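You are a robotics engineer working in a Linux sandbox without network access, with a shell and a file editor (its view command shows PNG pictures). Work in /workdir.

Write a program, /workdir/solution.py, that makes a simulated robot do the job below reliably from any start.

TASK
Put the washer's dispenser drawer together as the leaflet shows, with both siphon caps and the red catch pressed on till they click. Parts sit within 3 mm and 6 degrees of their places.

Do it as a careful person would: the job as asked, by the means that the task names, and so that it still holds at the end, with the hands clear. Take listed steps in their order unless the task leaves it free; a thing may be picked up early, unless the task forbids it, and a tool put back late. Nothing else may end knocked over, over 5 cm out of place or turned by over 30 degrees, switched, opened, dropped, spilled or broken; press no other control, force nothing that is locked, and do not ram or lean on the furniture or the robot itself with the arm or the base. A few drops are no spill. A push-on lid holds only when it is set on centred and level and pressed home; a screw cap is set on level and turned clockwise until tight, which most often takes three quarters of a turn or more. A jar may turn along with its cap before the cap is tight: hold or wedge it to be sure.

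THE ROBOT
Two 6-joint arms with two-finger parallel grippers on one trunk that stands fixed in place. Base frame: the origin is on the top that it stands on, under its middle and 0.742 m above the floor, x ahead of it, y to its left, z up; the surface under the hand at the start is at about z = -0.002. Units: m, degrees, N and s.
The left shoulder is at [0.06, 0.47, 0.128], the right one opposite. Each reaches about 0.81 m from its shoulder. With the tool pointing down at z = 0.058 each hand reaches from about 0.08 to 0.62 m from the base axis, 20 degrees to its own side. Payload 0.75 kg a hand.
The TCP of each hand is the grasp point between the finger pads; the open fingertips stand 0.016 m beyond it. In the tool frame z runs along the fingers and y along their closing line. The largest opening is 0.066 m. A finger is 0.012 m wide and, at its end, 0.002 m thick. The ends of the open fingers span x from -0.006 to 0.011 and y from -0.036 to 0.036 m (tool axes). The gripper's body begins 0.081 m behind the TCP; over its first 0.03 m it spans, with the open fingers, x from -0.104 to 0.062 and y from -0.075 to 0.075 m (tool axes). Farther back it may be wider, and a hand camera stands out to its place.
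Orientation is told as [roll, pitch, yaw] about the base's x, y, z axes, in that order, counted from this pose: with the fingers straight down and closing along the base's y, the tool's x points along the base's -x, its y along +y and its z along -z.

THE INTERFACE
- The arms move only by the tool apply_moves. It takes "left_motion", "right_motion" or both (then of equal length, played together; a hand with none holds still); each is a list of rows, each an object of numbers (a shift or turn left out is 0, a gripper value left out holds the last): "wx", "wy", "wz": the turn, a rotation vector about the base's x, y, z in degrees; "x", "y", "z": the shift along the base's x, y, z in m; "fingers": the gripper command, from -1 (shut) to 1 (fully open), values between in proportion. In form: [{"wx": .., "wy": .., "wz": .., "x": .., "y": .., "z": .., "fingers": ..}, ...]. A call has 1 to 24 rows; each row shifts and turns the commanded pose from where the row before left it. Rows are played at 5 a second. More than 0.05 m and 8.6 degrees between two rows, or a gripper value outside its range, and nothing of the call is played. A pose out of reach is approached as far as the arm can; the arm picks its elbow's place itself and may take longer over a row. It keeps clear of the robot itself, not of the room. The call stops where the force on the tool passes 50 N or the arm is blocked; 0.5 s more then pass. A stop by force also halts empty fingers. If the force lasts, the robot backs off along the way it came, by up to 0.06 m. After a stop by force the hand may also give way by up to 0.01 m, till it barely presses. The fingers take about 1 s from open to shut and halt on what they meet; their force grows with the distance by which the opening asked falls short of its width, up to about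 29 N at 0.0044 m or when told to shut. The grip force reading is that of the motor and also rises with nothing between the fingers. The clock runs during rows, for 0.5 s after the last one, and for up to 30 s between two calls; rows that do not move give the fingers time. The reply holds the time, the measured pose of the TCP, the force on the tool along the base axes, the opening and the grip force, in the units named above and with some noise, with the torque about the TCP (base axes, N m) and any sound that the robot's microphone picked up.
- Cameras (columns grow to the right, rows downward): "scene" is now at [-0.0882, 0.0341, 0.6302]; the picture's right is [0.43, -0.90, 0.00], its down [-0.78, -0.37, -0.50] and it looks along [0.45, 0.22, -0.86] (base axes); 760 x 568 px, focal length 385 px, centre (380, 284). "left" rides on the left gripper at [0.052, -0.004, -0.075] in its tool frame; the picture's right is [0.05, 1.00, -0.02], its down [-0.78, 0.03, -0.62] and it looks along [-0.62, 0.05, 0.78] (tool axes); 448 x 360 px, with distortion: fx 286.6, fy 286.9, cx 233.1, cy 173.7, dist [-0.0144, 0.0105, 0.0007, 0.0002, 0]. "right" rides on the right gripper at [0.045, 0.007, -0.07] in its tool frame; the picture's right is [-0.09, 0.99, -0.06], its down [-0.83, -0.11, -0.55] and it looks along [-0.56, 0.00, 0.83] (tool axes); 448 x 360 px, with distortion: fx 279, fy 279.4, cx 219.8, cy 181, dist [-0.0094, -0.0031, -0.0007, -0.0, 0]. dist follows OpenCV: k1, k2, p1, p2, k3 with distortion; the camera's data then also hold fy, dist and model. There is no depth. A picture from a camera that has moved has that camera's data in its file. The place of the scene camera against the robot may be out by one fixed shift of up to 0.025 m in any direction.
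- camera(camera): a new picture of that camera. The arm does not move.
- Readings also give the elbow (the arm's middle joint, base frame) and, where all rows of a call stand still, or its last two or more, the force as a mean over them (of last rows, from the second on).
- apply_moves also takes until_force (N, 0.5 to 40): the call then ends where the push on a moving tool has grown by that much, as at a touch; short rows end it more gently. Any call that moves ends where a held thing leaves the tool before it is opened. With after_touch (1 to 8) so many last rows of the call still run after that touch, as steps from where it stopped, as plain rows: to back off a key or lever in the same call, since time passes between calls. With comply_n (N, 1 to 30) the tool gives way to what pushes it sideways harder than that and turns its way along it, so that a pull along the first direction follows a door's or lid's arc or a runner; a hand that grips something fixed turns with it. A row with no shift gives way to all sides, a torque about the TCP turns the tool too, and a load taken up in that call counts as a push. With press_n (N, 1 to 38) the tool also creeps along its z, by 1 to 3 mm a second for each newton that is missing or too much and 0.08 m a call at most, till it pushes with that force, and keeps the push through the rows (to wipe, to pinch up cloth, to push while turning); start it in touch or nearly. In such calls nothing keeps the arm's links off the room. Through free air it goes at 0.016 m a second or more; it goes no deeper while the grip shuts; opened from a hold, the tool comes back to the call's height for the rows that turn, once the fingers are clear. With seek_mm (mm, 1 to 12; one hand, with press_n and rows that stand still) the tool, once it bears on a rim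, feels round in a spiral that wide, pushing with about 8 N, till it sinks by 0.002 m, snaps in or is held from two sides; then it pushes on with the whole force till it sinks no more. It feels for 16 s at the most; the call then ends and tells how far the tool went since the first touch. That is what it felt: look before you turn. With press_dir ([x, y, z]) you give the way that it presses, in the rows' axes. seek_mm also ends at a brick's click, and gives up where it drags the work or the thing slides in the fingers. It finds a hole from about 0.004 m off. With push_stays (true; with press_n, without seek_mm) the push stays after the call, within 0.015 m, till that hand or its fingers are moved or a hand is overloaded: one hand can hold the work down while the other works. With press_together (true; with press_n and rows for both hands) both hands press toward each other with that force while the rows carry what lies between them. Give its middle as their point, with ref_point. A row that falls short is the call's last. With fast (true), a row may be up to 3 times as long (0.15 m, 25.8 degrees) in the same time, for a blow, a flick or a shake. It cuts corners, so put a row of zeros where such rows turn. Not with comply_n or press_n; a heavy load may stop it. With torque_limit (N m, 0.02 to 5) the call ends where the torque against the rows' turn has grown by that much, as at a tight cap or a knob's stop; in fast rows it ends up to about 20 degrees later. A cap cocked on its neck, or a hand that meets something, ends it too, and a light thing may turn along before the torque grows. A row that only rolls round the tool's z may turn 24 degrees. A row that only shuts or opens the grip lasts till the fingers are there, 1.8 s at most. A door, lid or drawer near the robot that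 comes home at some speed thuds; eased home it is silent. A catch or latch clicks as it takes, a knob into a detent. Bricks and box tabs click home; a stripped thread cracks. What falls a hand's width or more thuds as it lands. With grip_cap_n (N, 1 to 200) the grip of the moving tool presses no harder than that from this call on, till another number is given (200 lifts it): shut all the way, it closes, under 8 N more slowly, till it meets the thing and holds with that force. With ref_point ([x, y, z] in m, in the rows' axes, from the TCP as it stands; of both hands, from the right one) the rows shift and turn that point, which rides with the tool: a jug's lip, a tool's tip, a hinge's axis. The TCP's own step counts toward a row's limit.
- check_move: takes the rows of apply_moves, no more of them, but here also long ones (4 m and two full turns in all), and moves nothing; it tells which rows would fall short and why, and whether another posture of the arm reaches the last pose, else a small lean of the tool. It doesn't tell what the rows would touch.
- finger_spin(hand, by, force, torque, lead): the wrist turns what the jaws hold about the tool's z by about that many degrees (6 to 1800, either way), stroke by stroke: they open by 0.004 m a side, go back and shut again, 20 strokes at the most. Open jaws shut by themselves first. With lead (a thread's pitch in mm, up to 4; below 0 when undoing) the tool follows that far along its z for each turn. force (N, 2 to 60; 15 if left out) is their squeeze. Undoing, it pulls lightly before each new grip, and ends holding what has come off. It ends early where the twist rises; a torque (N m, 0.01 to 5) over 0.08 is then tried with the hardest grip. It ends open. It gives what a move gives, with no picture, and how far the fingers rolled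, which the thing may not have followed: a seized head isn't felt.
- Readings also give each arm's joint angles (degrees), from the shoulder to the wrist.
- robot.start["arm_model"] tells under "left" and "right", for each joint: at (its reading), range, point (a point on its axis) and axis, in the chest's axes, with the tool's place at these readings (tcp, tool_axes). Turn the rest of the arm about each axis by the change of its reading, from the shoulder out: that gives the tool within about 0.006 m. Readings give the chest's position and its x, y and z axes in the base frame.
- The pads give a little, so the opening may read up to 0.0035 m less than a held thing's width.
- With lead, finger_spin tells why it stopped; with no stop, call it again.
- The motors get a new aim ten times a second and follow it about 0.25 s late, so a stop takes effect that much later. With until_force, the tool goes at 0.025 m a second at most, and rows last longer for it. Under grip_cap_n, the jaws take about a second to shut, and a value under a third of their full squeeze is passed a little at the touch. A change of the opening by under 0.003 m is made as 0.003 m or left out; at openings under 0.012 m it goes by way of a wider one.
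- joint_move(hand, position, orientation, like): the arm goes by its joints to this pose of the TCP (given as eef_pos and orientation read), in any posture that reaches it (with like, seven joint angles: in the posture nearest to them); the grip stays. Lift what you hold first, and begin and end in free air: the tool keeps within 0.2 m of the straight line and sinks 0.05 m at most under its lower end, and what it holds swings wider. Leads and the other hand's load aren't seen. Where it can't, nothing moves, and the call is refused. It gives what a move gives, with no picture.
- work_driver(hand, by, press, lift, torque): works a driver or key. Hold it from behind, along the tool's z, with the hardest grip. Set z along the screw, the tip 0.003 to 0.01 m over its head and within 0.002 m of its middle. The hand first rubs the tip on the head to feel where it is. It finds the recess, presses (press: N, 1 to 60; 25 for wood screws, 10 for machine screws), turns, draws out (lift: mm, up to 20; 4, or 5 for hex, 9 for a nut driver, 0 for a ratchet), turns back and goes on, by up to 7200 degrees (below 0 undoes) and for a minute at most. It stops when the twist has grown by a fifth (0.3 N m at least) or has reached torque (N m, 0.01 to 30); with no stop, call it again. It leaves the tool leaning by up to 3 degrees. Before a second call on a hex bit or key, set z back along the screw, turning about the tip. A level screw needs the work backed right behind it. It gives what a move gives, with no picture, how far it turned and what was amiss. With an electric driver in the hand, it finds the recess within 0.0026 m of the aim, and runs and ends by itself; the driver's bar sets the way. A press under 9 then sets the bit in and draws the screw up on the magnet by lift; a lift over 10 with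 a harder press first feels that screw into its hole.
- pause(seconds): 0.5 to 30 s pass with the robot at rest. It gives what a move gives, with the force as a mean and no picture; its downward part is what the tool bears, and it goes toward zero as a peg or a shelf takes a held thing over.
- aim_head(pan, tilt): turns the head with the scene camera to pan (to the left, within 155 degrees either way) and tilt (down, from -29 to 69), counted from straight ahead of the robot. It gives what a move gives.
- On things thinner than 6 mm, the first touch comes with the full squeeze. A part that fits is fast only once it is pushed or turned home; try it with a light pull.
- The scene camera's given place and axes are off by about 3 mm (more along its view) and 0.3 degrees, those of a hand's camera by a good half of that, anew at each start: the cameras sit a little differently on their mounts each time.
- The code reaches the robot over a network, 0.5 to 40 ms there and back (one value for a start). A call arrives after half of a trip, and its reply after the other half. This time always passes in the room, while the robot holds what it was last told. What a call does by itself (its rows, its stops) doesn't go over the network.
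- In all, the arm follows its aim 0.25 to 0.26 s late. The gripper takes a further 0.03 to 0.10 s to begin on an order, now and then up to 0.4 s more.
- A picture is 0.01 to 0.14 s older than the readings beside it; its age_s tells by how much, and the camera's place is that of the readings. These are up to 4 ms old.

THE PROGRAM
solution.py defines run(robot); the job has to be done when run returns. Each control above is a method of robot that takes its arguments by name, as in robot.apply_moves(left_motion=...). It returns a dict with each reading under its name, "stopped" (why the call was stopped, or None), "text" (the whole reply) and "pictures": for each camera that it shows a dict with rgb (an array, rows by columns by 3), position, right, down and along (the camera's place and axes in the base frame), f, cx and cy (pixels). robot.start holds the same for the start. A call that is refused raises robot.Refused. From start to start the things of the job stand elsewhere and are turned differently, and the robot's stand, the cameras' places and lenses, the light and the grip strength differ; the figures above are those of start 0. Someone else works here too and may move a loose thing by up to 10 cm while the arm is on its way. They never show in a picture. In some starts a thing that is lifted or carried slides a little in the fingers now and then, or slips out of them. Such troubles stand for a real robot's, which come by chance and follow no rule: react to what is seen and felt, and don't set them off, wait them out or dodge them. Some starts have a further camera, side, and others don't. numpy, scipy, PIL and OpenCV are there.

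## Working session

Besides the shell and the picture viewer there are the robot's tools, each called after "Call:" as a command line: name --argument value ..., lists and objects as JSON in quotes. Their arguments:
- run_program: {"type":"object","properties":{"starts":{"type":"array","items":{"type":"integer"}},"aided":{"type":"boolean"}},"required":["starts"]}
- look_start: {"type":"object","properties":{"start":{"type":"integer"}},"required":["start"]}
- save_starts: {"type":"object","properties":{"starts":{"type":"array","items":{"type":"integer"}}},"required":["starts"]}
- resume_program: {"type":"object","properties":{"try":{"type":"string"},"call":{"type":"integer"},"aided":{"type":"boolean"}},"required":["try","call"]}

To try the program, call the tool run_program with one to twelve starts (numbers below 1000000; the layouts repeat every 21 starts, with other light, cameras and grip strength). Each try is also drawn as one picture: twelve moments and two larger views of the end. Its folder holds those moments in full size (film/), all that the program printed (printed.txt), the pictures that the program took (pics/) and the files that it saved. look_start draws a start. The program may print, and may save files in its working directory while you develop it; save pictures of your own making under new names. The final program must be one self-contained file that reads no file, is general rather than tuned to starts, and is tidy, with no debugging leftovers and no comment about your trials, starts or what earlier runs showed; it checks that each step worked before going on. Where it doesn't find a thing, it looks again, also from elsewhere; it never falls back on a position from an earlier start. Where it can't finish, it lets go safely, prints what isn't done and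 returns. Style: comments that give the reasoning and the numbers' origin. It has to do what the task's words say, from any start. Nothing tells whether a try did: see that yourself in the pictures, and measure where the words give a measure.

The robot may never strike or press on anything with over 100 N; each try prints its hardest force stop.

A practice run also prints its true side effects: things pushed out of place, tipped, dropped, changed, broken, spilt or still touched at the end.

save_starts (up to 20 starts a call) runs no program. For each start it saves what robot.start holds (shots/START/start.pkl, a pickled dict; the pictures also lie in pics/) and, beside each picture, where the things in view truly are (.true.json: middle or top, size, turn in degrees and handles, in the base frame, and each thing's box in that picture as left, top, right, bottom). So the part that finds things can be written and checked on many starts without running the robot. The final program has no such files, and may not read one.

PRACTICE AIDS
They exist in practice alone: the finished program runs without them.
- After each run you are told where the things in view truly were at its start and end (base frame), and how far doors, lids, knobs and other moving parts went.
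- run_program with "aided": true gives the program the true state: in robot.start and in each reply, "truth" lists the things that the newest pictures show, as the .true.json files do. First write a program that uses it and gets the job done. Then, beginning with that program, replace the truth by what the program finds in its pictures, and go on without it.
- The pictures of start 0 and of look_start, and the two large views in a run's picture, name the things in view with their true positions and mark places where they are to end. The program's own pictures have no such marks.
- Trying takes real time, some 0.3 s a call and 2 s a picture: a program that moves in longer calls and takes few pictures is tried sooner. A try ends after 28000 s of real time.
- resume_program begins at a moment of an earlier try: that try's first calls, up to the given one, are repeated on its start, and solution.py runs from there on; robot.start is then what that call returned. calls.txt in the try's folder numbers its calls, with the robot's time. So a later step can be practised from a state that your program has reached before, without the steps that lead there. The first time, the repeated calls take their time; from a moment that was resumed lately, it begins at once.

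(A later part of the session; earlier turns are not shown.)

```bash
cd /workdir && cat src/d_picture.py src/e_arm.py
```

```text
# ----------------------------------------------------------------------------------------
# Pictures, and fitting a model's edges to them
# ----------------------------------------------------------------------------------------

def pixels_at(image, uv):
    """Bilinear look-up; uv has the shape (rows, columns, 2)."""
    return cv2.remap(image, uv.astype(np.float32), None, cv2.INTER_LINEAR,
                     borderMode=cv2.BORDER_CONSTANT)


class Picture:
    def __init__(self, data):
        self.rgb = data["rgb"]
        self.size = np.array(self.rgb.shape[1::-1])
        self.focal = np.array([data["f"], data.get("fy", data["f"])])
        self.centre = np.array([data["cx"], data["cy"]])
        self.lens = np.array(data.get("dist", np.zeros(5)), float)
        axes = np.c_[data["right"], data["down"], data["along"]]
        self.told = pose(Rotation.from_matrix(axes).as_matrix(), data["position"])
        self.hidden = np.zeros(self.rgb.shape[:2], np.uint8)
        self._slopes = {}

    def project(self, points):
        """Pixels of points given in the camera's frame (OpenCV's lens model)."""
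        xy = np.clip(points[..., :2] / np.maximum(points[..., 2:], 2 * MM), -30, 30)
        x, y = xy[..., 0], xy[..., 1]
        r2 = np.minimum(x * x + y * y, 1.6)
        k1, k2, p1, p2, k3 = self.lens
        radial = 1 + r2 * (k1 + r2 * (k2 + r2 * k3))
        bent = np.stack([x * radial + 2 * p1 * x * y + p2 * (r2 + 2 * x * x),
                         y * radial + 2 * p2 * x * y + p1 * (r2 + 2 * y * y)], -1)
        return bent * self.focal + self.centre

    def rays(self, uv):
        uv = np.asarray(uv, float)
        points = np.concatenate([(uv - self.centre) / self.focal, np.ones(uv.shape[:-1] + (1,))], -1)
        for _ in range(3):
            points[..., :2] += (uv - self.project(points)) / self.focal
        return unit(points)

    def hide(self, corners, margin):
        """Mark what a convex solid (corners in the camera's frame) covers."""
        outline = cv2.convexHull(self.project(corners).round().astype(np.int32))
        cv2.fillConvexPoly(self.hidden, outline, 1)
        cv2.polylines(self.hidden, [outline], True, 1, 2 * margin)

    def shows(self, uv, border=3):
        within = np.all((uv > border) & (uv < self.size - 1 - border), -1)
        at = np.clip(uv, 0, self.size - 1).round().astype(int)
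        return within & (self.hidden[at[..., 1], at[..., 0]] == 0)

    def slopes(self, blur):
        """Colour gradients in units of a step's height, relative to the local brightness."""
        if blur not in self._slopes:
            image = self.rgb.astype(np.float32)
            smooth = cv2.GaussianBlur(image, (0, 0), blur)
            level = cv2.blur(cv2.dilate(smooth.max(2), np.ones((9, 9))), (41, 41)) + 40
            gain = (2.5 * math.hypot(blur, 1.2) / 8 / level * (self.hidden == 0))[..., None]
            self._slopes[blur] = [cv2.Sobel(smooth, cv2.CV_32F, dx, 1 - dx) * gain for dx in (1, 0)]
        return self._slopes[blur]


BRIGHTER = np.array([0.33, 0.33, 0.33])


class Outline:
    """The edges of a model that a picture should show, the model being at T in the camera's frame.

    `others` are (model, pose, depth) of things that spoil an edge if they lie on its line of
    sight within `depth` times its distance. The normals point from an edge's marked side (the
    part, or its lit top face) to the other side.
    """

    def __init__(self, picture, model, scale, T, others=(), thin=1):
        shape = model.shape
        eye = inverse(T)[:3, 3] / scale
        sight = eye - shape.points
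        facing = np.einsum("nkj,nj->nk", shape.normals, unit(sight))
        front = facing > 0
        index = np.flatnonzero((front[:, 0] != front[:, 1]) | (shape.sharp & front[:, 0]))[::thin]
        far = np.linalg.norm(sight[index], axis=1)
        index = index[~shape.blocks(shape.points[index], unit(sight[index]), far)]
        points = apply(T, shape.points[index] * scale)
        seen = picture.shows(picture.project(points)) & (points[:, 2] > 20 * MM)
        for other, U, depth in others:
            local = apply(inverse(U), points[seen] * depth) / scale
            way = inverse(U)[:3, 3] / scale - local
            seen[seen] = ~other.shape.blocks(local, unit(way), np.linalg.norm(way, axis=1))
        self.share = shape.length[index[seen]].sum() / max(shape.length[index].sum(), 1e-9)
        self.index = index = index[seen]
        self.points, points = shape.points[index] * scale, points[seen]
        self.uv = picture.project(points)

        def drawn(way):
            return (picture.project(points + way @ T[:3, :3].T * 1e-5) - self.uv) * 1e5

        along = drawn(shape.along[index])
        self.length = np.linalg.norm(along, axis=1) * shape.length[index] * scale * thin
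        self.normal = unit(along[:, ::-1] * [1, -1])
        u, v = shape.normals[index, 0], shape.normals[index, 1]
        contour = front[index, 0] != front[index, 1]
        beyond = shape.points[index] + unit(u + v) * 0.3 * MM
        self.rim = contour & ~shape.blocks(beyond, -unit(sight[index]), np.full(len(index), 1.0))
        top = (shape.normals[index, :, 2] > 0.9) & (facing[index] > 0.1)
        self.lit = ~self.rim & top.any(1)
        outward = np.where(contour[:, None], u + v, np.where(top[:, :1], v, u))
        self.normal *= np.where(np.sum(drawn(outward) * self.normal, 1) < 0, -1, 1)[:, None]
        # Other creases and steps show only faintly, and either way round.
        self.weight = self.length * np.where(self.rim, 1.0, np.where(self.lit, model.lit, 0.15))
        self.paints, self.picture = model.paints, picture

    def response(self, uv, blur):
        """How well the picture at uv (samples x trials x 2) shows each sample's edge."""
        dx, dy = (pixels_at(slope, uv) for slope in self.picture.slopes(blur))
        normal = self.normal.astype(np.float32)
        fall = -(dx * normal[:, None, :1] + dy * normal[:, None, 1:])
        result = fall @ BRIGHTER.astype(np.float32)
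        faint = ~self.rim & ~self.lit
        result[faint] = np.abs(result[faint])
        result[self.rim] = (fall[self.rim] @ self.paints.T).max(2)
        return np.maximum(result, 0)

    def best_shift(self, reach, blur=2.0):
        """The shift within `reach` pixels that lays the outline best on the picture's edges."""
        steps = np.arange(-(reach // 2.5), reach // 2.5 + 1) * 2.5
        shifts = np.array([(a, b) for a in steps for b in steps if math.hypot(a, b) <= reach])
        strength = self.response(self.uv[:, None] + shifts, blur)
        score = self.weight @ (strength / (strength + 0.15)) / self.weight.sum()
        score *= 1 - 0.15 * np.sum(shifts ** 2, 1) / reach ** 2
        return shifts[score.argmax()], score.max()

    def matches(self, reach, blur):
        """Offset along each normal to the likeliest edge, and that edge's strength."""
        steps = np.arange(-reach - 1, reach + 1.01, 0.5)
        r = self.response(self.uv[:, None] + self.normal[:, None] * steps[:, None], blur)
        before, here, after = r[:, :-4], r[:, 2:-2], r[:, 4:]
        peak = (here >= r[:, 1:-3]) & (here > r[:, 3:-1])
        merit = peak * here / (here + 0.25) * np.exp(-(steps[2:-2] / reach) ** 2)
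        n, k = np.arange(len(r)), merit.argmax(1)
        bend = np.minimum(before[n, k] - 2 * here[n, k] + after[n, k], -1e-6)
        offset = steps[k + 2] + np.clip((before[n, k] - after[n, k]) / (2 * bend), -0.5, 0.5)
        return offset, here[n, k] * peak[n, k]


class Fit:
    """A model's pose in the camera's frame, found by pulling its edges onto the picture's.

    `spread` is the covariance of the guess (shift, turn; camera's axes). Afterwards `support`
    is the part of the outline that lies on edges, `evidence` its length in pixels, and
    `information` and `pull` are the picture's normal equations at `pose`.
    """

    NOISE = 0.35     # pixels, for each STRETCH pixels of edge: neighbours err alike
    STRETCH = 20.0

    def __init__(self, picture, model, scale, guess, spread, others=(), start=None,
                 reaches=(7, 5, 3, 2, 2)):
        self.pose = guess if start is None else start
        self.support = self.evidence = self.share = 0.0
        stiffness = np.linalg.inv(spread)
        for reach in reaches:
            outline = Outline(picture, model, scale, self.pose, others, 2 if reach > 4 else 1)
            if len(outline.uv) < 8:
                self.support = self.evidence = 0.0
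                return
            offset, strength = outline.matches(reach, 1.3 if reach > 4 else 0.7)
            aims = outline.uv + outline.normal * offset[:, None]
            clear = strength ** 2 / (strength ** 2 + 0.06 ** 2)
            for width in (reach, reach / 2, reach / 3, reach / 3):
                points = apply(self.pose, outline.points)
                miss = np.sum((aims - picture.project(points)) * outline.normal, 1)
                side = outline.normal * picture.focal / points[:, 2:]
                move = np.c_[side, -np.sum(side * points[:, :2], 1) / points[:, 2]]
                J = np.c_[move, np.cross(points - self.pose[:3, 3], move)]
                slack = 0.4 + width + 0.25 * MM * picture.focal[0] / points[:, 2]
                agree = clear / (1 + (miss / slack) ** 2) ** 2
                w = outline.weight * agree / (self.STRETCH * self.NOISE ** 2)
                self.information, pull = J.T @ (J * w[:, None]), J.T @ (w * miss)
                step = np.linalg.solve(self.information + stiffness,
                                       pull + stiffness @ difference(guess, self.pose))
                self.pose, self.pull = nudged(self.pose, step), pull - self.information @ step
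        self.outline, self.aims, self.agree = outline, aims, agree
        self.evidence, self.share = outline.weight @ agree, outline.share
        self.support = self.evidence / outline.weight.sum()
        away = difference(self.pose, guess)
        self.surprise = away @ stiffness @ away


def search_fit(picture, model, scale, guess, spread, others=()):
    """A fit from a guess that may be many pixels off: slide the whole outline first."""
    middle = apply(guess, model.shape.middle * scale)
    lever = np.c_[np.eye(3), -cross_matrix(middle - guess[:3, 3])]
    to_pixels = picture.focal[:, None] / middle[2] * np.c_[np.eye(2), -middle[:2] / middle[2]] @ lever
    scatter = to_pixels @ spread @ to_pixels.T
    reach = min(3 * math.sqrt(np.linalg.eigvalsh(scatter)[1]), 60)
    start = guess
    if reach > 5:
        outline = Outline(picture, model, scale, guess, others, 2)
        if len(outline.uv) >= 8:
            shift = outline.best_shift(reach)[0]
            start = nudged(guess, spread @ to_pixels.T @ np.linalg.solve(scatter + np.eye(2), shift))
    return Fit(picture, model, scale, guess, spread, others, start)


# ----------------------------------------------------------------------------------------
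# Driving a soft arm
# ----------------------------------------------------------------------------------------

class Trouble(Exception):
    """A step didn't go as planned; whoever catches this looks again and decides anew."""


class Impossible(Exception):
    """The job can't be finished."""


OPEN = 0.066
ROW_KEYS, ROW_UNITS = ("x", "y", "z", "wx", "wy", "wz"), np.repeat([1, DEG], 3)


class Arm:
    """One arm with its gripper and camera.

    `errors` is what the pictures have shown about it: six joint offsets, then shift and turn
    of its base, then shift and turn of its camera. Poses that go in and out are true poses.
    """

    # The motors act as springs (degrees per N m) and stick within a band (degrees) that
    # widens with the load on the shoulder and elbow gears. Measured with slow small steps.
    GIVE = np.array([0.17, 0.165, 0.125, 0.8, 0.5, 1.0]) * DEG
    STICK = np.array([0.17, 0.25, 0.28, 0.18, 0.21, 0.1]) * DEG
    STICK_BY_LOAD = np.array([0, 0.53, 0.53, 0, 0, 0])

    def __init__(self, robot, hand):
        start = robot.start
        self.robot, self.hand = robot, hand
        self.chain = Chain(start, hand)
        self.bracket = inverse(read_pose(start, hand)) @ Picture(start["pictures"][hand]).told
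        self.errors = np.zeros(18)
        # What the commands still lack: a shift and a turn, joint offsets, and wider bands.
        self.trim = np.zeros(18)
        self.trim_cov = np.diag(np.repeat([2 * MM, 0.2 * DEG, 0.1 * DEG], [3, 3, 12]) ** 2)
        self.barred = []  # postures in which the robot would meet itself
        self.snaps = 0
        self._read(start)
        self.command = self.chain.tool(self.q + self._lag(self.q, np.zeros(6)))

    def _read(self, reply):
        rough = self.chain.from_reading(reply[self.hand + "_joint angles"])
        fine = self.chain.joints(read_pose(reply, self.hand), rough)
        self.q = rough if fine is None or np.abs(fine - rough).max() > 3 * DEG else fine
        self.force = np.array(reply[self.hand + "_force"])
        self.width = reply[self.hand + "_width"]
        self.snaps += bool(re.search("heard:.*(snap|click)", reply.get("text", "")))

    def base(self):
        rotation, shoulder = turn(self.errors[9:12]), self.chain.shoulder
        return pose(rotation, shoulder + self.errors[6:9] - rotation @ shoulder)

    def mount(self):
        return nudged(self.bracket, self.errors[12:])

    def tool(self, q=None):
        return self.base() @ self.chain.tool((self.q if q is None else q) + self.errors[:6])

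    def joints_for(self, T):
        q = self.chain.joints(inverse(self.base()) @ T)
        return None if q is None else q - self.errors[:6]

    def strain(self, q):
        """A posture's cost: a straight elbow or wrist and joints near a limit steer badly."""
        if q is None or self.chain.room(q) < 4 * DEG or q[2] < 22 * DEG or q[4] < 12 * DEG:
            return math.inf
        if self.barred and np.abs(self.barred - q).max(1).min() < 6 * DEG:
            return math.inf
        slack = np.array([self.chain.room(q) / 20, (q[2] - 15 * DEG) / 45, q[4] / 40]) / DEG
        return 6 * np.sum(np.maximum(1 - slack, 0) ** 2)

    def _lag(self, q, way, push=0.0):
        """How far the command has to lead joints that move that way and push down so hard."""
        T, points, axes = self.chain.frames(q)
        # Weights (N) that act at the elbow, the wrist and the TCP stand for the links' masses.
        loads = [(2, points[2], 6.9), (3, points[3], 9.0), (6, T[:3, 3], 2.75 - push)]
        sag = np.zeros(6)
        for joints, point, weight in loads:
            sag[:joints] += weight * np.cross(point - points, axes)[:joints, 2] * self.GIVE[:joints]
        return way * (self.STICK + self.STICK_BY_LOAD * np.abs(sag)) - sag + self._terms(q, way) @ self.trim

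    def _terms(self, q, way):
        return np.c_[np.linalg.pinv(self.chain.jacobian(q), 0.01), np.eye(6), np.diag(way)]

    def _learn(self, short, way, travel):
        """A Kalman step for the trim from how far the joints fell short of their aim."""
        root = math.sqrt(min(travel, 1) + 0.01)
        drift = np.repeat([0.15 * MM, 0.01 * DEG, 0.07 * DEG * root, 0.02 * DEG * root], [3, 3, 6, 6])
        self.trim_cov += np.diag(drift ** 2)
        H = self._terms(self.q, way)
        # A joint that wasn't sent anywhere may stand anywhere in its band, and tells nothing.
        noise = H[:, :6] @ spread_of(0.4, 0.1) @ H[:, :6].T + np.diag(np.where(np.abs(way) == 1, 0.1 * DEG, 1) ** 2)
        gain = self.trim_cov @ H.T @ np.linalg.inv(H @ self.trim_cov @ H.T + noise)
        self.trim += gain @ short
        self.trim_cov -= gain @ H @ self.trim_cov

    def _play(self, rows, **options):
        for first in range(0, len(rows), 24):
            try:
                reply = self.robot.apply_moves(**{self.hand + "_motion": rows[first:first + 24]}, **options)
            except self.robot.Refused as refusal:
                raise Trouble(str(refusal)) from refusal
            self._read(reply)
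            for row in rows[first:first + 24]:
                self.command = nudged(self.command, [row.get(key, 0) for key in ROW_KEYS] * ROW_UNITS)
            if reply["stopped"]:
                self.command = read_pose(reply, self.hand)
                raise Trouble(reply["stopped"])
            if "out of reach" in reply["text"]:
                raise Trouble("the %s arm fell short" % self.hand)

    def _rows(self, aims, split=True):
        rows, at = [], self.command
        for aim in map(self.chain.tool, aims):
            step = difference(aim, at) / ROW_UNITS
            n = 1 + split * int(max(np.linalg.norm(step[:3]) / 0.049, np.linalg.norm(step[3:]) / 8.5))
            rows += [dict(zip(ROW_KEYS, (step / n).tolist()))] * n
            at = aim
        return rows

    def refusals(self, path):
        """Asks the robot at which of some 16 points of a path the arm would fall short."""
        points = path[::-(len(path) // 17 + 1)][::-1]
        rows = self._rows([q + self._lag(q, np.zeros(6)) for q in points], split=False)
        text = self.robot.check_move(**{self.hand + "_motion": rows})["text"]
        listed = re.search(r"fall short: row ([\d, ]+)", text)
        numbers = re.findall(r"\d+", listed.group(1)) if listed else []
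        return [str(n + 1) in numbers for n in range(len(rows))]

    def reaches(self, T):
        q = self.joints_for(T)
        if q is not None and self.refusals(list(np.linspace(self.q, q, 7)[1:]))[-1]:
            self.barred.append(q)
        return self.strain(q) < math.inf

    def follow(self, path, free=True, **options):
        """Go through these joint readings. In free air, learn from what is left over."""
        before = self.q
        ways = np.clip(np.diff([before] + list(path), axis=0) / (0.08 * DEG), -1, 1)
        # The first aim only takes up the slack, so that all joints set off together.
        aims = [before + self._lag(before, 0.7 * ways[0])]
        aims += [q + self._lag(q, way) for q, way in zip(path, ways)]
        self._play(self._rows(aims + aims[-1:]), **options)
        if free:
            short = np.clip(path[-1] - self.q, -DEG, DEG)
            stuck = np.abs(self.q - before) < 0.03 * DEG
            short[stuck] += 0.2 * DEG * ways[-1, stuck]
            self._learn(short, ways[-1], np.abs(self.q - before).max())

    def line(self, T, step=0.015):
        """Joint readings along the straight way to T."""
        start = self.tool()
        way = difference(T, start)
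        n = int(max(np.linalg.norm(way[:3]) / step, np.linalg.norm(way[3:]) / (4 * DEG))) + 1
        path = [self.joints_for(nudged(start, way * k / n)) for k in range(1, n + 1)]
        if any(q is None or self.chain.room(q) < 0 for q in path) \
                or np.abs(np.diff([self.q] + path, axis=0)).max() > 40 * DEG:
            raise Trouble("a pose is out of reach")
        return path

    def move(self, T, step=0.015, free=True):
        """Straight to T. A long way down ends at a touch; 20 N is well above the joints' friction."""
        guard = {"until_force": 20} if T[2, 3] < self.tool()[2, 3] - 8 * MM else {}
        self.follow(self.line(T, step), free, **guard)

    def miss(self, T, point):
        """How far that point of the tool is from where it would be at T."""
        return apply(self.tool(), point) - apply(T, point)

    def push(self, T, force):
        """Bear straight down from T with about that force."""
        q = self.joints_for(T)
        way = np.linalg.solve(self.chain.jacobian(q), [0, 0, -2 * MM, 0, 0, 0]) / (0.15 * DEG)
        self._play(self._rows([q + self._lag(q, np.clip(way, -1, 1), force)]))

    def fingers(self, width, rows=2):
        self._play([{"fingers": float(np.clip(2 * width / OPEN - 1, -1, 1))}] * rows)
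```

```bash
cd /workdir && cat src/f_view.py src/g_world.py
```

```text
# ----------------------------------------------------------------------------------------
# Colours, and first guesses from them
# ----------------------------------------------------------------------------------------

CELL = 2 * MM
MAP_CORNER, MAP_SIZE = np.array([-0.16, -0.72]), np.array([440, 760])  # all that the hands reach
MAP_XY = np.stack(np.meshgrid(*map(np.arange, MAP_SIZE)), -1) * CELL + MAP_CORNER


def cells_of(points):
    return ((points[..., :2] - MAP_CORNER) / CELL).round().astype(np.int32)


def ramp(value, low, high):
    return np.clip((value - low) / (high - low), 0, 1)


class View:
    """A picture with the joint readings that it was taken at."""

    def __init__(self, arm, data, width):
        self.arm, self.picture = arm, Picture(data)
        q = arm.chain.joints(self.picture.told @ inverse(arm.bracket))
        self.q = arm.q if q is None else q
        for solid in finger_solids(width):
            self.picture.hide(apply(inverse(arm.mount()), solid), 4)
        self.fits, self.missed = {}, set()

    def camera(self):
        return self.arm.tool(self.q) @ self.arm.mount()

    def colours(self):
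        """How far each pixel is of each colour, from 0 to 1.

        Light and camera tint the whole picture, so hues are taken relative to the green
        table's: the commonest one, with a strong preference for the greener.
        """
        logs = np.log(cv2.GaussianBlur(self.picture.rgb.astype(np.float32), (0, 0), 1.0) + 8)
        hue = logs[..., ::2] - logs[..., 1:2]
        lit = (self.picture.hidden == 0) & (logs[..., 1] > 4)
        bins = np.linspace(-0.9, 0.3, 61)
        counts = np.histogram2d(*hue[lit][::5].T, (bins, bins))[0]
        votes = ndimage.gaussian_filter(counts, 1.0) * np.exp(-7 * np.add.outer(bins[1:], bins[1:]))
        votes *= np.abs(np.subtract.outer(bins[1:], bins[1:])) < 0.36
        mode = bins[list(np.unravel_index(votes.argmax(), votes.shape))] + 0.01
        table = lit & (np.abs(hue - mode).max(2) < 0.05)
        if not table.any():
            table = ~table
        red, blue = np.moveaxis(hue - np.median(hue[table], axis=0), 2, 0)
        light = logs[..., 1] - np.median(logs[table, 1])
        result = {"blue": ramp(blue - 0.6 * red, 0.2, 0.4), "orange": ramp(red - 0.6 * blue, 0.35, 0.65),
                  "wood": ramp(red - 0.6 * blue, 0.2, 0.4)}
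        plain = 1 - np.maximum(result["blue"], result["wood"])
        pale = red + 0.7 * blue
        result["white"] = plain * ramp(pale + 0.15 * light, 0.08, 0.2) * ramp(light, -0.6, -0.3)
        result["grey"] = plain * ramp(pale, 0.1, 0.22) * ramp(light, 0.55, 0.3)
        result["table"] = plain * ramp(pale + 0.15 * np.maximum(light, 0), 0.2, 0.1)
        return result

    def from_above(self, image, height):
        """An image of this view laid on the map, as if all that it shows were at that height."""
        coarse = MAP_XY[4::8, 4::8] - CELL / 2
        points = apply(inverse(self.camera()), np.dstack([coarse, np.full(coarse.shape[:2], height)]))
        uv = cv2.resize(self.picture.project(points).astype(np.float32), tuple(MAP_SIZE))
        return pixels_at(np.float32(image * (self.picture.hidden == 0)), uv)

    def covered(self, corners):
        mask = np.zeros_like(self.picture.hidden)
        uv = self.picture.project(apply(inverse(self.camera()), corners))
        return cv2.fillConvexPoly(mask, cv2.convexHull(uv.round().astype(np.int32)), 1)

    def within(self, outline, colour):
        """The share of this colour just inside an outline."""
        inside = (outline.uv - 2.5 * outline.normal)[outline.rim]
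        return pixels_at(self.colours[colour], inside[None]).mean() if len(inside) else 0.0

    def guesses(self, model, rest, scale, floor, taken):
        """Up to six distinct (score, pose) of a part resting that way, best first.

        A silhouette scores 1 if it is filled with the part's colour and ringed by the table's.
        """
        eye, corners = self.camera()[:3, 3], model.shape.corners * scale
        size = np.linalg.norm(np.ptp(corners, axis=0))
        height, half = floor + np.ptp(corners @ rest[2]) / 2, int(0.8 * size / CELL) + 6
        paint = self.from_above(self.colours[model.colour] * ~taken, height)
        signed = np.pad(paint - self.from_above(self.colours["table"], height), half)
        patches = cv2.morphologyEx(np.uint8(paint > 0.5), cv2.MORPH_CLOSE, np.ones((5, 5)))
        _, _, boxes, middles = cv2.connectedComponentsWithStats(patches)
        found, distinct = [], []
        for (x, y, wide, high, area), middle in zip(boxes[1:], middles[1:] * CELL + MAP_CORNER):
            if area * CELL ** 2 < 0.06 * size ** 2:
                continue
            for yaw in range(0, 360, 10 if size > 0.1 else 15):
                rotation = turn_z(yaw * DEG) @ rest
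                rays = apply(model.resting(rotation, middle, floor, scale), corners) - eye
                shadow = eye + rays * (height - eye[2]) / np.minimum(rays[:, 2:], -MM)
                inner = np.zeros((2 * half + 1,) * 2, np.float32)
                cells = np.int32((shadow[:, :2] - middle) / CELL + half + 0.5)
                cv2.fillConvexPoly(inner, cv2.convexHull(cells), 1)
                ring = cv2.dilate(inner, np.ones((9, 9))) - inner
                match = cv2.matchTemplate(signed[y:y + high + 2 * half, x:x + wide + 2 * half],
                                          inner / (inner.sum() + 1) - ring / (ring.sum() + 1), cv2.TM_CCORR)
                _, score, _, at = cv2.minMaxLoc(match / 2)
                found.append((score, model.resting(rotation, MAP_XY[y + at[1], x + at[0]], floor, scale)))
        for score, T in sorted(found, key=lambda guess: -guess[0]):
            if score > 0.3 and len(distinct) < 6 \
                    and not any(model.alike(T, U, 0.015, 25 * DEG) for _, U in distinct):
                distinct.append((score, T))
        return distinct


# ----------------------------------------------------------------------------------------
# What is known about the room: one Kalman filter over the arms' errors and all the things
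# ----------------------------------------------------------------------------------------

class Thing:
    """`pose` is None until it is found, and in the tool's frame while it has a `holder`."""

    def __init__(self, name, model, slot):
        self.name, self.model, self.slot = name, model, slot
        self.pose = self.holder = self.on = self.last_seen = None
        self.checked = self.doubted = self.handled = False
        self.lead = 0.0  # how much better the pictures fit it this way round than the other


class World:
    """The state is 18 errors of each arm, the parts' common scale, the table's height, and a
    shift and a turn of each thing. Every fitted outline corrects all of them, so the arms get
    calibrated on the very parts that they handle."""

    SCALE, TABLE = 36, 37
    # Joint offsets (degrees), base (mm, degrees) and camera (mm, degrees) before any picture.
    ARM_DOUBT = np.r_[np.array([0.8, 0.7, 0.7, 2.2, 2.2, 2.2]) * DEG, [5 * MM] * 3, [0.6 * DEG] * 3,
                      np.array([2.5, 1.5, 3.0]) * MM, [0.3 * DEG] * 3]

    def __init__(self, robot):
        self.robot = robot
        self.arms = [Arm(robot, "left"), Arm(robot, "right")]
        kinds = [("drawer", DRAWER), ("fascia", FASCIA), ("softener insert", SOFTENER_INSERT),
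                 ("bleach insert", BLEACH_INSERT), ("block", BLOCK), ("gate", GATE),
                 ("softener cap", SOFTENER_CAP), ("bleach cap", BLEACH_CAP), ("catch", CATCH)]
        self.things = [Thing(name, model, slice(38 + 6 * i, 44 + 6 * i))
                       for i, (name, model) in enumerate(kinds)]
        self.scale, self.table = 1.0, 0.0
        self.bare = np.ones(MAP_SIZE[::-1], bool)  # where nothing unknown stands
        self.doubt_all()

    def __getitem__(self, name):
        return next(thing for thing in self.things if thing.name == name)

    def doubt_all(self):
        self.cov = np.diag(np.r_[self.ARM_DOUBT, self.ARM_DOUBT, 0.05, 8 * MM,
                                 np.zeros(6 * len(self.things))] ** 2)

    def put(self, thing, T, spread, on=None, holder=None):
        """Start a thing's estimate afresh: on the table, on another thing or in a hand."""
        thing.pose, thing.on, thing.holder = T, on, holder
        follows = np.zeros((6, len(self.cov)))
        if on is not None:
            follows[:, on.slot] = lever(T[:3, 3] - on.pose[:3, 3])
            follows[:3, self.SCALE] = (T[:3, 3] - on.pose[:3, 3]) / self.scale
        elif holder is None:
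            follows[2, [self.TABLE, self.SCALE]] = 1, (T[2, 3] - self.table) / self.scale
        shared = follows @ self.cov
        self.cov[thing.slot], self.cov[:, thing.slot] = shared, shared.T
        self.cov[thing.slot, thing.slot] = shared @ follows.T + spread

    def loosen(self, thing, spread):
        """Allow for a thing having moved, together with whatever sits on it."""
        follows = np.zeros((len(self.cov), 6))
        for other in self.load_of(thing):
            follows[other.slot] = lever(other.pose[:3, 3] - thing.pose[:3, 3])
        self.cov += follows @ spread @ follows.T

    def load_of(self, thing):
        return [thing] + [rider for other in self.placed() if other.on is thing for rider in self.load_of(other)]

    def lose(self, thing):
        for other in self.load_of(thing):
            if other.pose is not None:
                other.last_seen = self.middle(other)
            other.pose = other.holder = other.on = None
            other.checked = other.doubted = False

    def held_by(self, arm):
        return next((thing for thing in self.things if thing.holder is arm), None)

    def middle(self, thing):
        T = thing.holder.tool() @ thing.pose if thing.holder else thing.pose
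        return apply(T, thing.model.shape.middle * self.scale)

    def sight(self, view, T, in_hand):
        """A pose in the camera's frame, and how that changes with the arm's errors."""
        arm, first = view.arm, 18 * self.arms.index(view.arm)
        tool, camera = arm.tool(view.q), view.camera()
        T = tool @ T if in_hand else T
        H = np.zeros((6, len(self.cov)))
        H[:, first + 12:first + 18] = -lever(T[:3, 3] - camera[:3, 3]) @ twice(tool[:3, :3])
        if not in_hand:
            joints = twice(arm.base()[:3, :3]) @ arm.chain.jacobian(view.q + arm.errors[:6])
            H[:, first:first + 6] = -lever(T[:3, 3] - tool[:3, 3]) @ joints
            H[:, first + 6:first + 12] = -lever(T[:3, 3] - arm.chain.shoulder)
        return inverse(camera) @ T, twice(camera[:3, :3].T) @ H

    def expect(self, view, thing):
        """Where a picture should show a thing, that pose's Jacobian, and one picture's noise."""
        guess, H = self.sight(view, thing.pose, thing.holder is not None)
        frame = view.arm.mount() if thing.holder else view.camera()
        H[:, thing.slot] = twice(frame[:3, :3].T)
        H[:3, self.SCALE] = -guess[:3, 3] / self.scale
        # Edges show some tenths of a millimetre off, which falsifies small things' distance.
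        shape = thing.model.shape
        error = 0.7 * MM / np.linalg.norm(shape.high - shape.low)
        ray = np.r_[guess[:3, 3], 0, 0, 0] * error
        noise = np.outer(ray, ray) + spread_of(0.15, 0.5 * error / DEG)
        if not thing.holder:
            # What the 18 errors leave unexplained of an arm's pose.
            noise += lever(guess[:3, 3]) @ spread_of(0.3, 0.1) @ lever(guess[:3, 3]).T
        return guess, H, noise

    def correct(self, fit, guess, H, noise):
        shared = self.cov @ H.T
        gain = shared @ np.linalg.inv(np.eye(6) + fit.information @ (H @ shared + noise))
        step = gain @ (fit.pull + fit.information @ difference(fit.pose, guess))
        self.cov -= gain @ fit.information @ shared.T
        self.cov = (self.cov + self.cov.T) / 2
        for i, arm in enumerate(self.arms):
            arm.errors = arm.errors + step[18 * i:18 * i + 18]
        self.scale, self.table = self.scale + step[self.SCALE], self.table + step[self.TABLE]
        for thing in self.things:
            if thing.pose is not None:
                thing.pose = nudged(thing.pose, step[thing.slot])

    def find_fingers(self, arm, data, width):
        """The fingertips' place in the picture shows where the camera really sits."""
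        view, tips = View(arm, data, width), fingertip_model(width)
        guess, H = self.sight(view, np.eye(4), True)
        noise = spread_of(0.4, 1.0)
        fit = search_fit(Picture(data), tips, 1.0, guess, H @ self.cov @ H.T + noise)
        if fit.support > 0.6 and fit.surprise < 25:
            self.correct(fit, guess, H, noise)

    def placed(self):
        return [thing for thing in self.things if thing.pose is not None and thing.holder is None]

    def corners(self, thing):
        return apply(thing.pose, thing.model.shape.corners * self.scale)

    def in_front(self, view, thing, guess):
        """The things that may hide some of this one, with their poses in the camera's frame."""
        def cone(model, T):
            middle = apply(T, model.shape.middle * self.scale)
            radius = 0.6 * np.linalg.norm(model.shape.high - model.shape.low)
            return unit(middle), math.asin(min(1, radius / np.linalg.norm(middle)))

        way, angle = cone(thing.model, guess)
        result = []
        for other in self.things:
            if other is not thing and other.pose is not None and other.holder in (None, view.arm):
                T = inverse(view.arm.mount() if other.holder else view.camera()) @ other.pose
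                other_way, other_angle = cone(other.model, T)
                if way @ other_way > math.cos(angle + other_angle):
                    # A held part's edges also vanish in front of a thing of its own colour.
                    blends = thing.holder and other.model.colour == thing.model.colour
                    result.append((other.model, T, 4 if blends else 1))
        return result

    def fit(self, view, thing, looser=np.zeros((6, 6)), search=True):
        guess, H, noise = self.expect(view, thing)
        spread = H @ self.cov @ H.T + noise + H[:, thing.slot] @ looser @ H[:, thing.slot].T
        fit = (search_fit if search else Fit)(view.picture, thing.model, self.scale, guess, spread,
                                              self.in_front(view, thing, guess))
        fit.good = fit.support > 0.5 and fit.evidence > 25 and fit.surprise < 25
        return fit

    def refit(self, view, thing, fit):
        """A clearly better fit, if the thing has shifted on its ground or between the pads."""
        before = thing.pose
        if thing.holder:
            # It can slide down and pivot about the line between the pads.
            down, about = -thing.holder.tool()[2, :3], lever(before[:3, 3] - PAD)
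            play = about @ spread_of((2.5, 0.3, 2.5), (1, 5, 1)) @ about.T
            starts = [(0.003 * slide + 0.002 * abs(pivot),
                       pose(turn_y(pivot * DEG), PAD + slide * MM * down) @ shifted(before, -PAD))
                      for slide in (0, 4, 8) for pivot in (0, -10, 10, -20, 20, -32, 32)]
        else:
            play = spread_of((4, 4, 0.1), (0.1, 0.1, 6)) if thing.on is None else spread_of(3, 4)
            starts = [(0, before)]
        best = (fit.support + 0.08 if fit.good else 0.6, before, fit)
        for handicap, thing.pose in starts:
            trial = self.fit(view, thing, play, search=not handicap)
            if trial.good and trial.support - handicap > best[0]:
                best = (trial.support - handicap, thing.pose, trial)
        thing.pose = best[1]
        if best[2] is not fit:
            self.loosen(thing, play)
        return best[2]

    def track(self, view, thing):
        """Use what a picture shows of a known thing."""
        guess = self.expect(view, thing)[0]
        expected = Outline(view.picture, thing.model, self.scale, guess, self.in_front(view, thing, guess))
        if expected.weight.sum() < 40:
            return
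        fit = self.fit(view, thing)
        if expected.share > 0.25 and not (fit.good and fit.support > 0.85):
            fit = self.refit(view, thing, fit)
        if fit.good:
            self.correct(fit, *self.expect(view, thing))
            view.fits[thing] = fit
            if thing.model.two_ended and thing.on is None and thing.holder is None and thing.lead < 3:
                self.weigh_ends(view, thing)
        elif expected.share > 0.3 and not thing.holder:
            view.missed.add(thing)
            thing.doubted |= view.within(expected, "table") > 0.4

    def weigh_ends(self, view, thing):
        """Compare a thing with itself turned end for end, and turn it if that fits better."""
        T, model = thing.pose, thing.model
        turned = turn_z(math.pi) @ T[:3, :3]
        if model is CATCH:
            turned = T[:3, :3] @ turn_y(math.pi)
        rival = model.resting(turned, apply(T, model.shape.middle * self.scale), self.table, self.scale)
        looser = spread_of((4, 4, 0), (0, 0, 2))
        if model is CATCH:
            seen = view.fits[thing].pose
            thing.lead += self.slot_shows(view, seen) - self.slot_shows(view, seen @ inverse(T) @ rival)
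        else:
            ours = self.fit(view, thing, looser)
            thing.pose = rival
            theirs = self.fit(view, thing, looser)
            thing.pose = T
            thing.lead += 4 * (ours.support - theirs.support) * ramp(min(ours.share, theirs.share), 0.4, 0.8)
        if thing.lead < -0.2:
            thing.lead *= -1
            self.put(thing, rival, looser + spread_of(0.3, 0.3))
            fit = self.fit(view, thing)
            if fit.good:
                self.correct(fit, *self.expect(view, thing))

    def slot_shows(self, view, T):
        """Positive if the catch, at T in the camera's frame, shows a slot in its foot, else negative.

        Across a slot the brightness changes; the grooves of the other end run that way and don't.
        """
        facing = T[:3, 2] @ unit(T[:3, 3])
        face = np.array([[(x, y, 0) for x in range(-5, 6)] for y in range(-7, 8)]) * MM * self.scale
        uv = view.picture.project(apply(T, face))
        if facing < 0.25 or not view.picture.shows(uv).all():
            return 0.0
        profile = np.log(pixels_at(np.float32(view.picture.rgb[..., 0]), uv).mean(1) + 5)
        uneven = np.ptp(profile - np.linspace(profile[0], profile[-1], len(profile)))
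        pixels = np.linalg.norm(uv[0, 5] - uv[-1, 5])
        return 1.5 * ramp(pixels, 7, 22) * ramp(facing, 0.3, 0.7) * np.clip(uneven / 0.08 - 2.2, -1, 1)

    def find(self, thing, views):
        """Look for a thing on the table in these pictures."""
        model, best = thing.model, (1.35, None, None, None)
        self.lose(thing)
        known = [self.corners(other) for other in self.placed()]
        for rank, rest in enumerate(model.rests):
            # A hollow part's plain sides fit its outline as well as its open top does, so the
            # way that it stands best gets a head start.
            handicap = 0.2 * bool(rank)
            for view in views if best[0] < 1.85 - handicap else ():
                taken = sum(map(view.covered, known), np.zeros_like(view.picture.hidden))
                taken = cv2.dilate(taken, np.ones((7, 7))) > 0
                for score, T in view.guesses(model, rest, self.scale, self.table, taken):
                    if score + 1.05 - handicap > best[0]:
                        self.put(thing, T, spread_of((6, 6, 0.3), (0.3, 0.3, 10)))
                        fit = self.fit(view, thing, search=False)
                        merit = score + fit.support + 0.1 * math.log2(0.01 + fit.evidence / 100) - handicap
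                        if fit.good and merit > best[0] and view.within(fit.outline, "table") < 0.3:
                            best = (merit, view, T, fit)
        _, first, T, fit = best
        thing.pose, thing.lead = None, 0.0
        if first is not None:
            self.put(thing, T, spread_of((50, 50, 0.3), (0.3, 0.3, 30)))
            self.correct(fit, *self.expect(first, thing))
            for view in sorted(views, key=lambda v: (v.arm is not first.arm, np.abs(v.q - first.q).sum())):
                self.track(view, thing)

    def find_on(self, thing, ground, places, spread, views):
        """Look for a thing at some likely poses on another one."""
        best = (0, None)
        for T in places:
            self.put(thing, ground.pose @ T, spread, on=ground)
            fits = [self.fit(view, thing, search=False) for view in views]
            merit = sum(fit.evidence * (fit.support - 0.5) for fit, view in zip(fits, views)
                        if fit.good and view.within(fit.outline, thing.model.colour) > 0.3)
            best = max(best, (merit, T), key=lambda option: option[0])
        thing.pose = None
        if best[0] > 10:
            self.put(thing, ground.pose @ best[1], spread, on=ground)
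            for view in views:
                self.track(view, thing)

    def note_bare(self, view):
        self.bare |= view.from_above(view.colours["table"], self.table) > 0.5

    def unknown_heights(self):
        """Where no table was seen, something as tall as the leaflet may stand."""
        known = np.uint8(self.bare | (MAP_XY[..., 0] < 0.2))  # nearer than that stands the robot
        for thing in self.placed():
            outline = cv2.convexHull(cells_of(self.corners(thing)))
            cv2.fillConvexPoly(known, outline, 1)
            cv2.polylines(known, [outline], True, 1, 12)
        self.bare = known > 0
        known = ndimage.binary_fill_holes(cv2.morphologyEx(known, cv2.MORPH_CLOSE, np.ones((15, 15))))
        return np.minimum(2.5 * CELL * cv2.distanceTransform(np.uint8(~known), cv2.DIST_L2, 5), 0.27)

    def picture(self, arm):
        return self.robot.camera(camera=arm.hand)["pictures"][arm.hand]

    def look(self, arm):
        view = View(arm, self.picture(arm), arm.width)
        # Let the joint offsets drift a little, so that they fit best where the arm now works.
        joints = np.arange(6) + 18 * self.arms.index(arm)
        self.cov[joints, joints] += (0.02 * DEG) ** 2
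        if self.held_by(arm):
            down = np.r_[arm.tool()[2, :3] * 1.2 * MM, 0, 0, 0]
            self.loosen(self.held_by(arm), np.outer(down, down) + spread_of(0.1, 0.15))
        for thing in sorted(self.things, key=lambda thing: thing.holder is None):
            if thing.pose is not None and thing.holder in (None, arm):
                self.track(view, thing)
        return view
```

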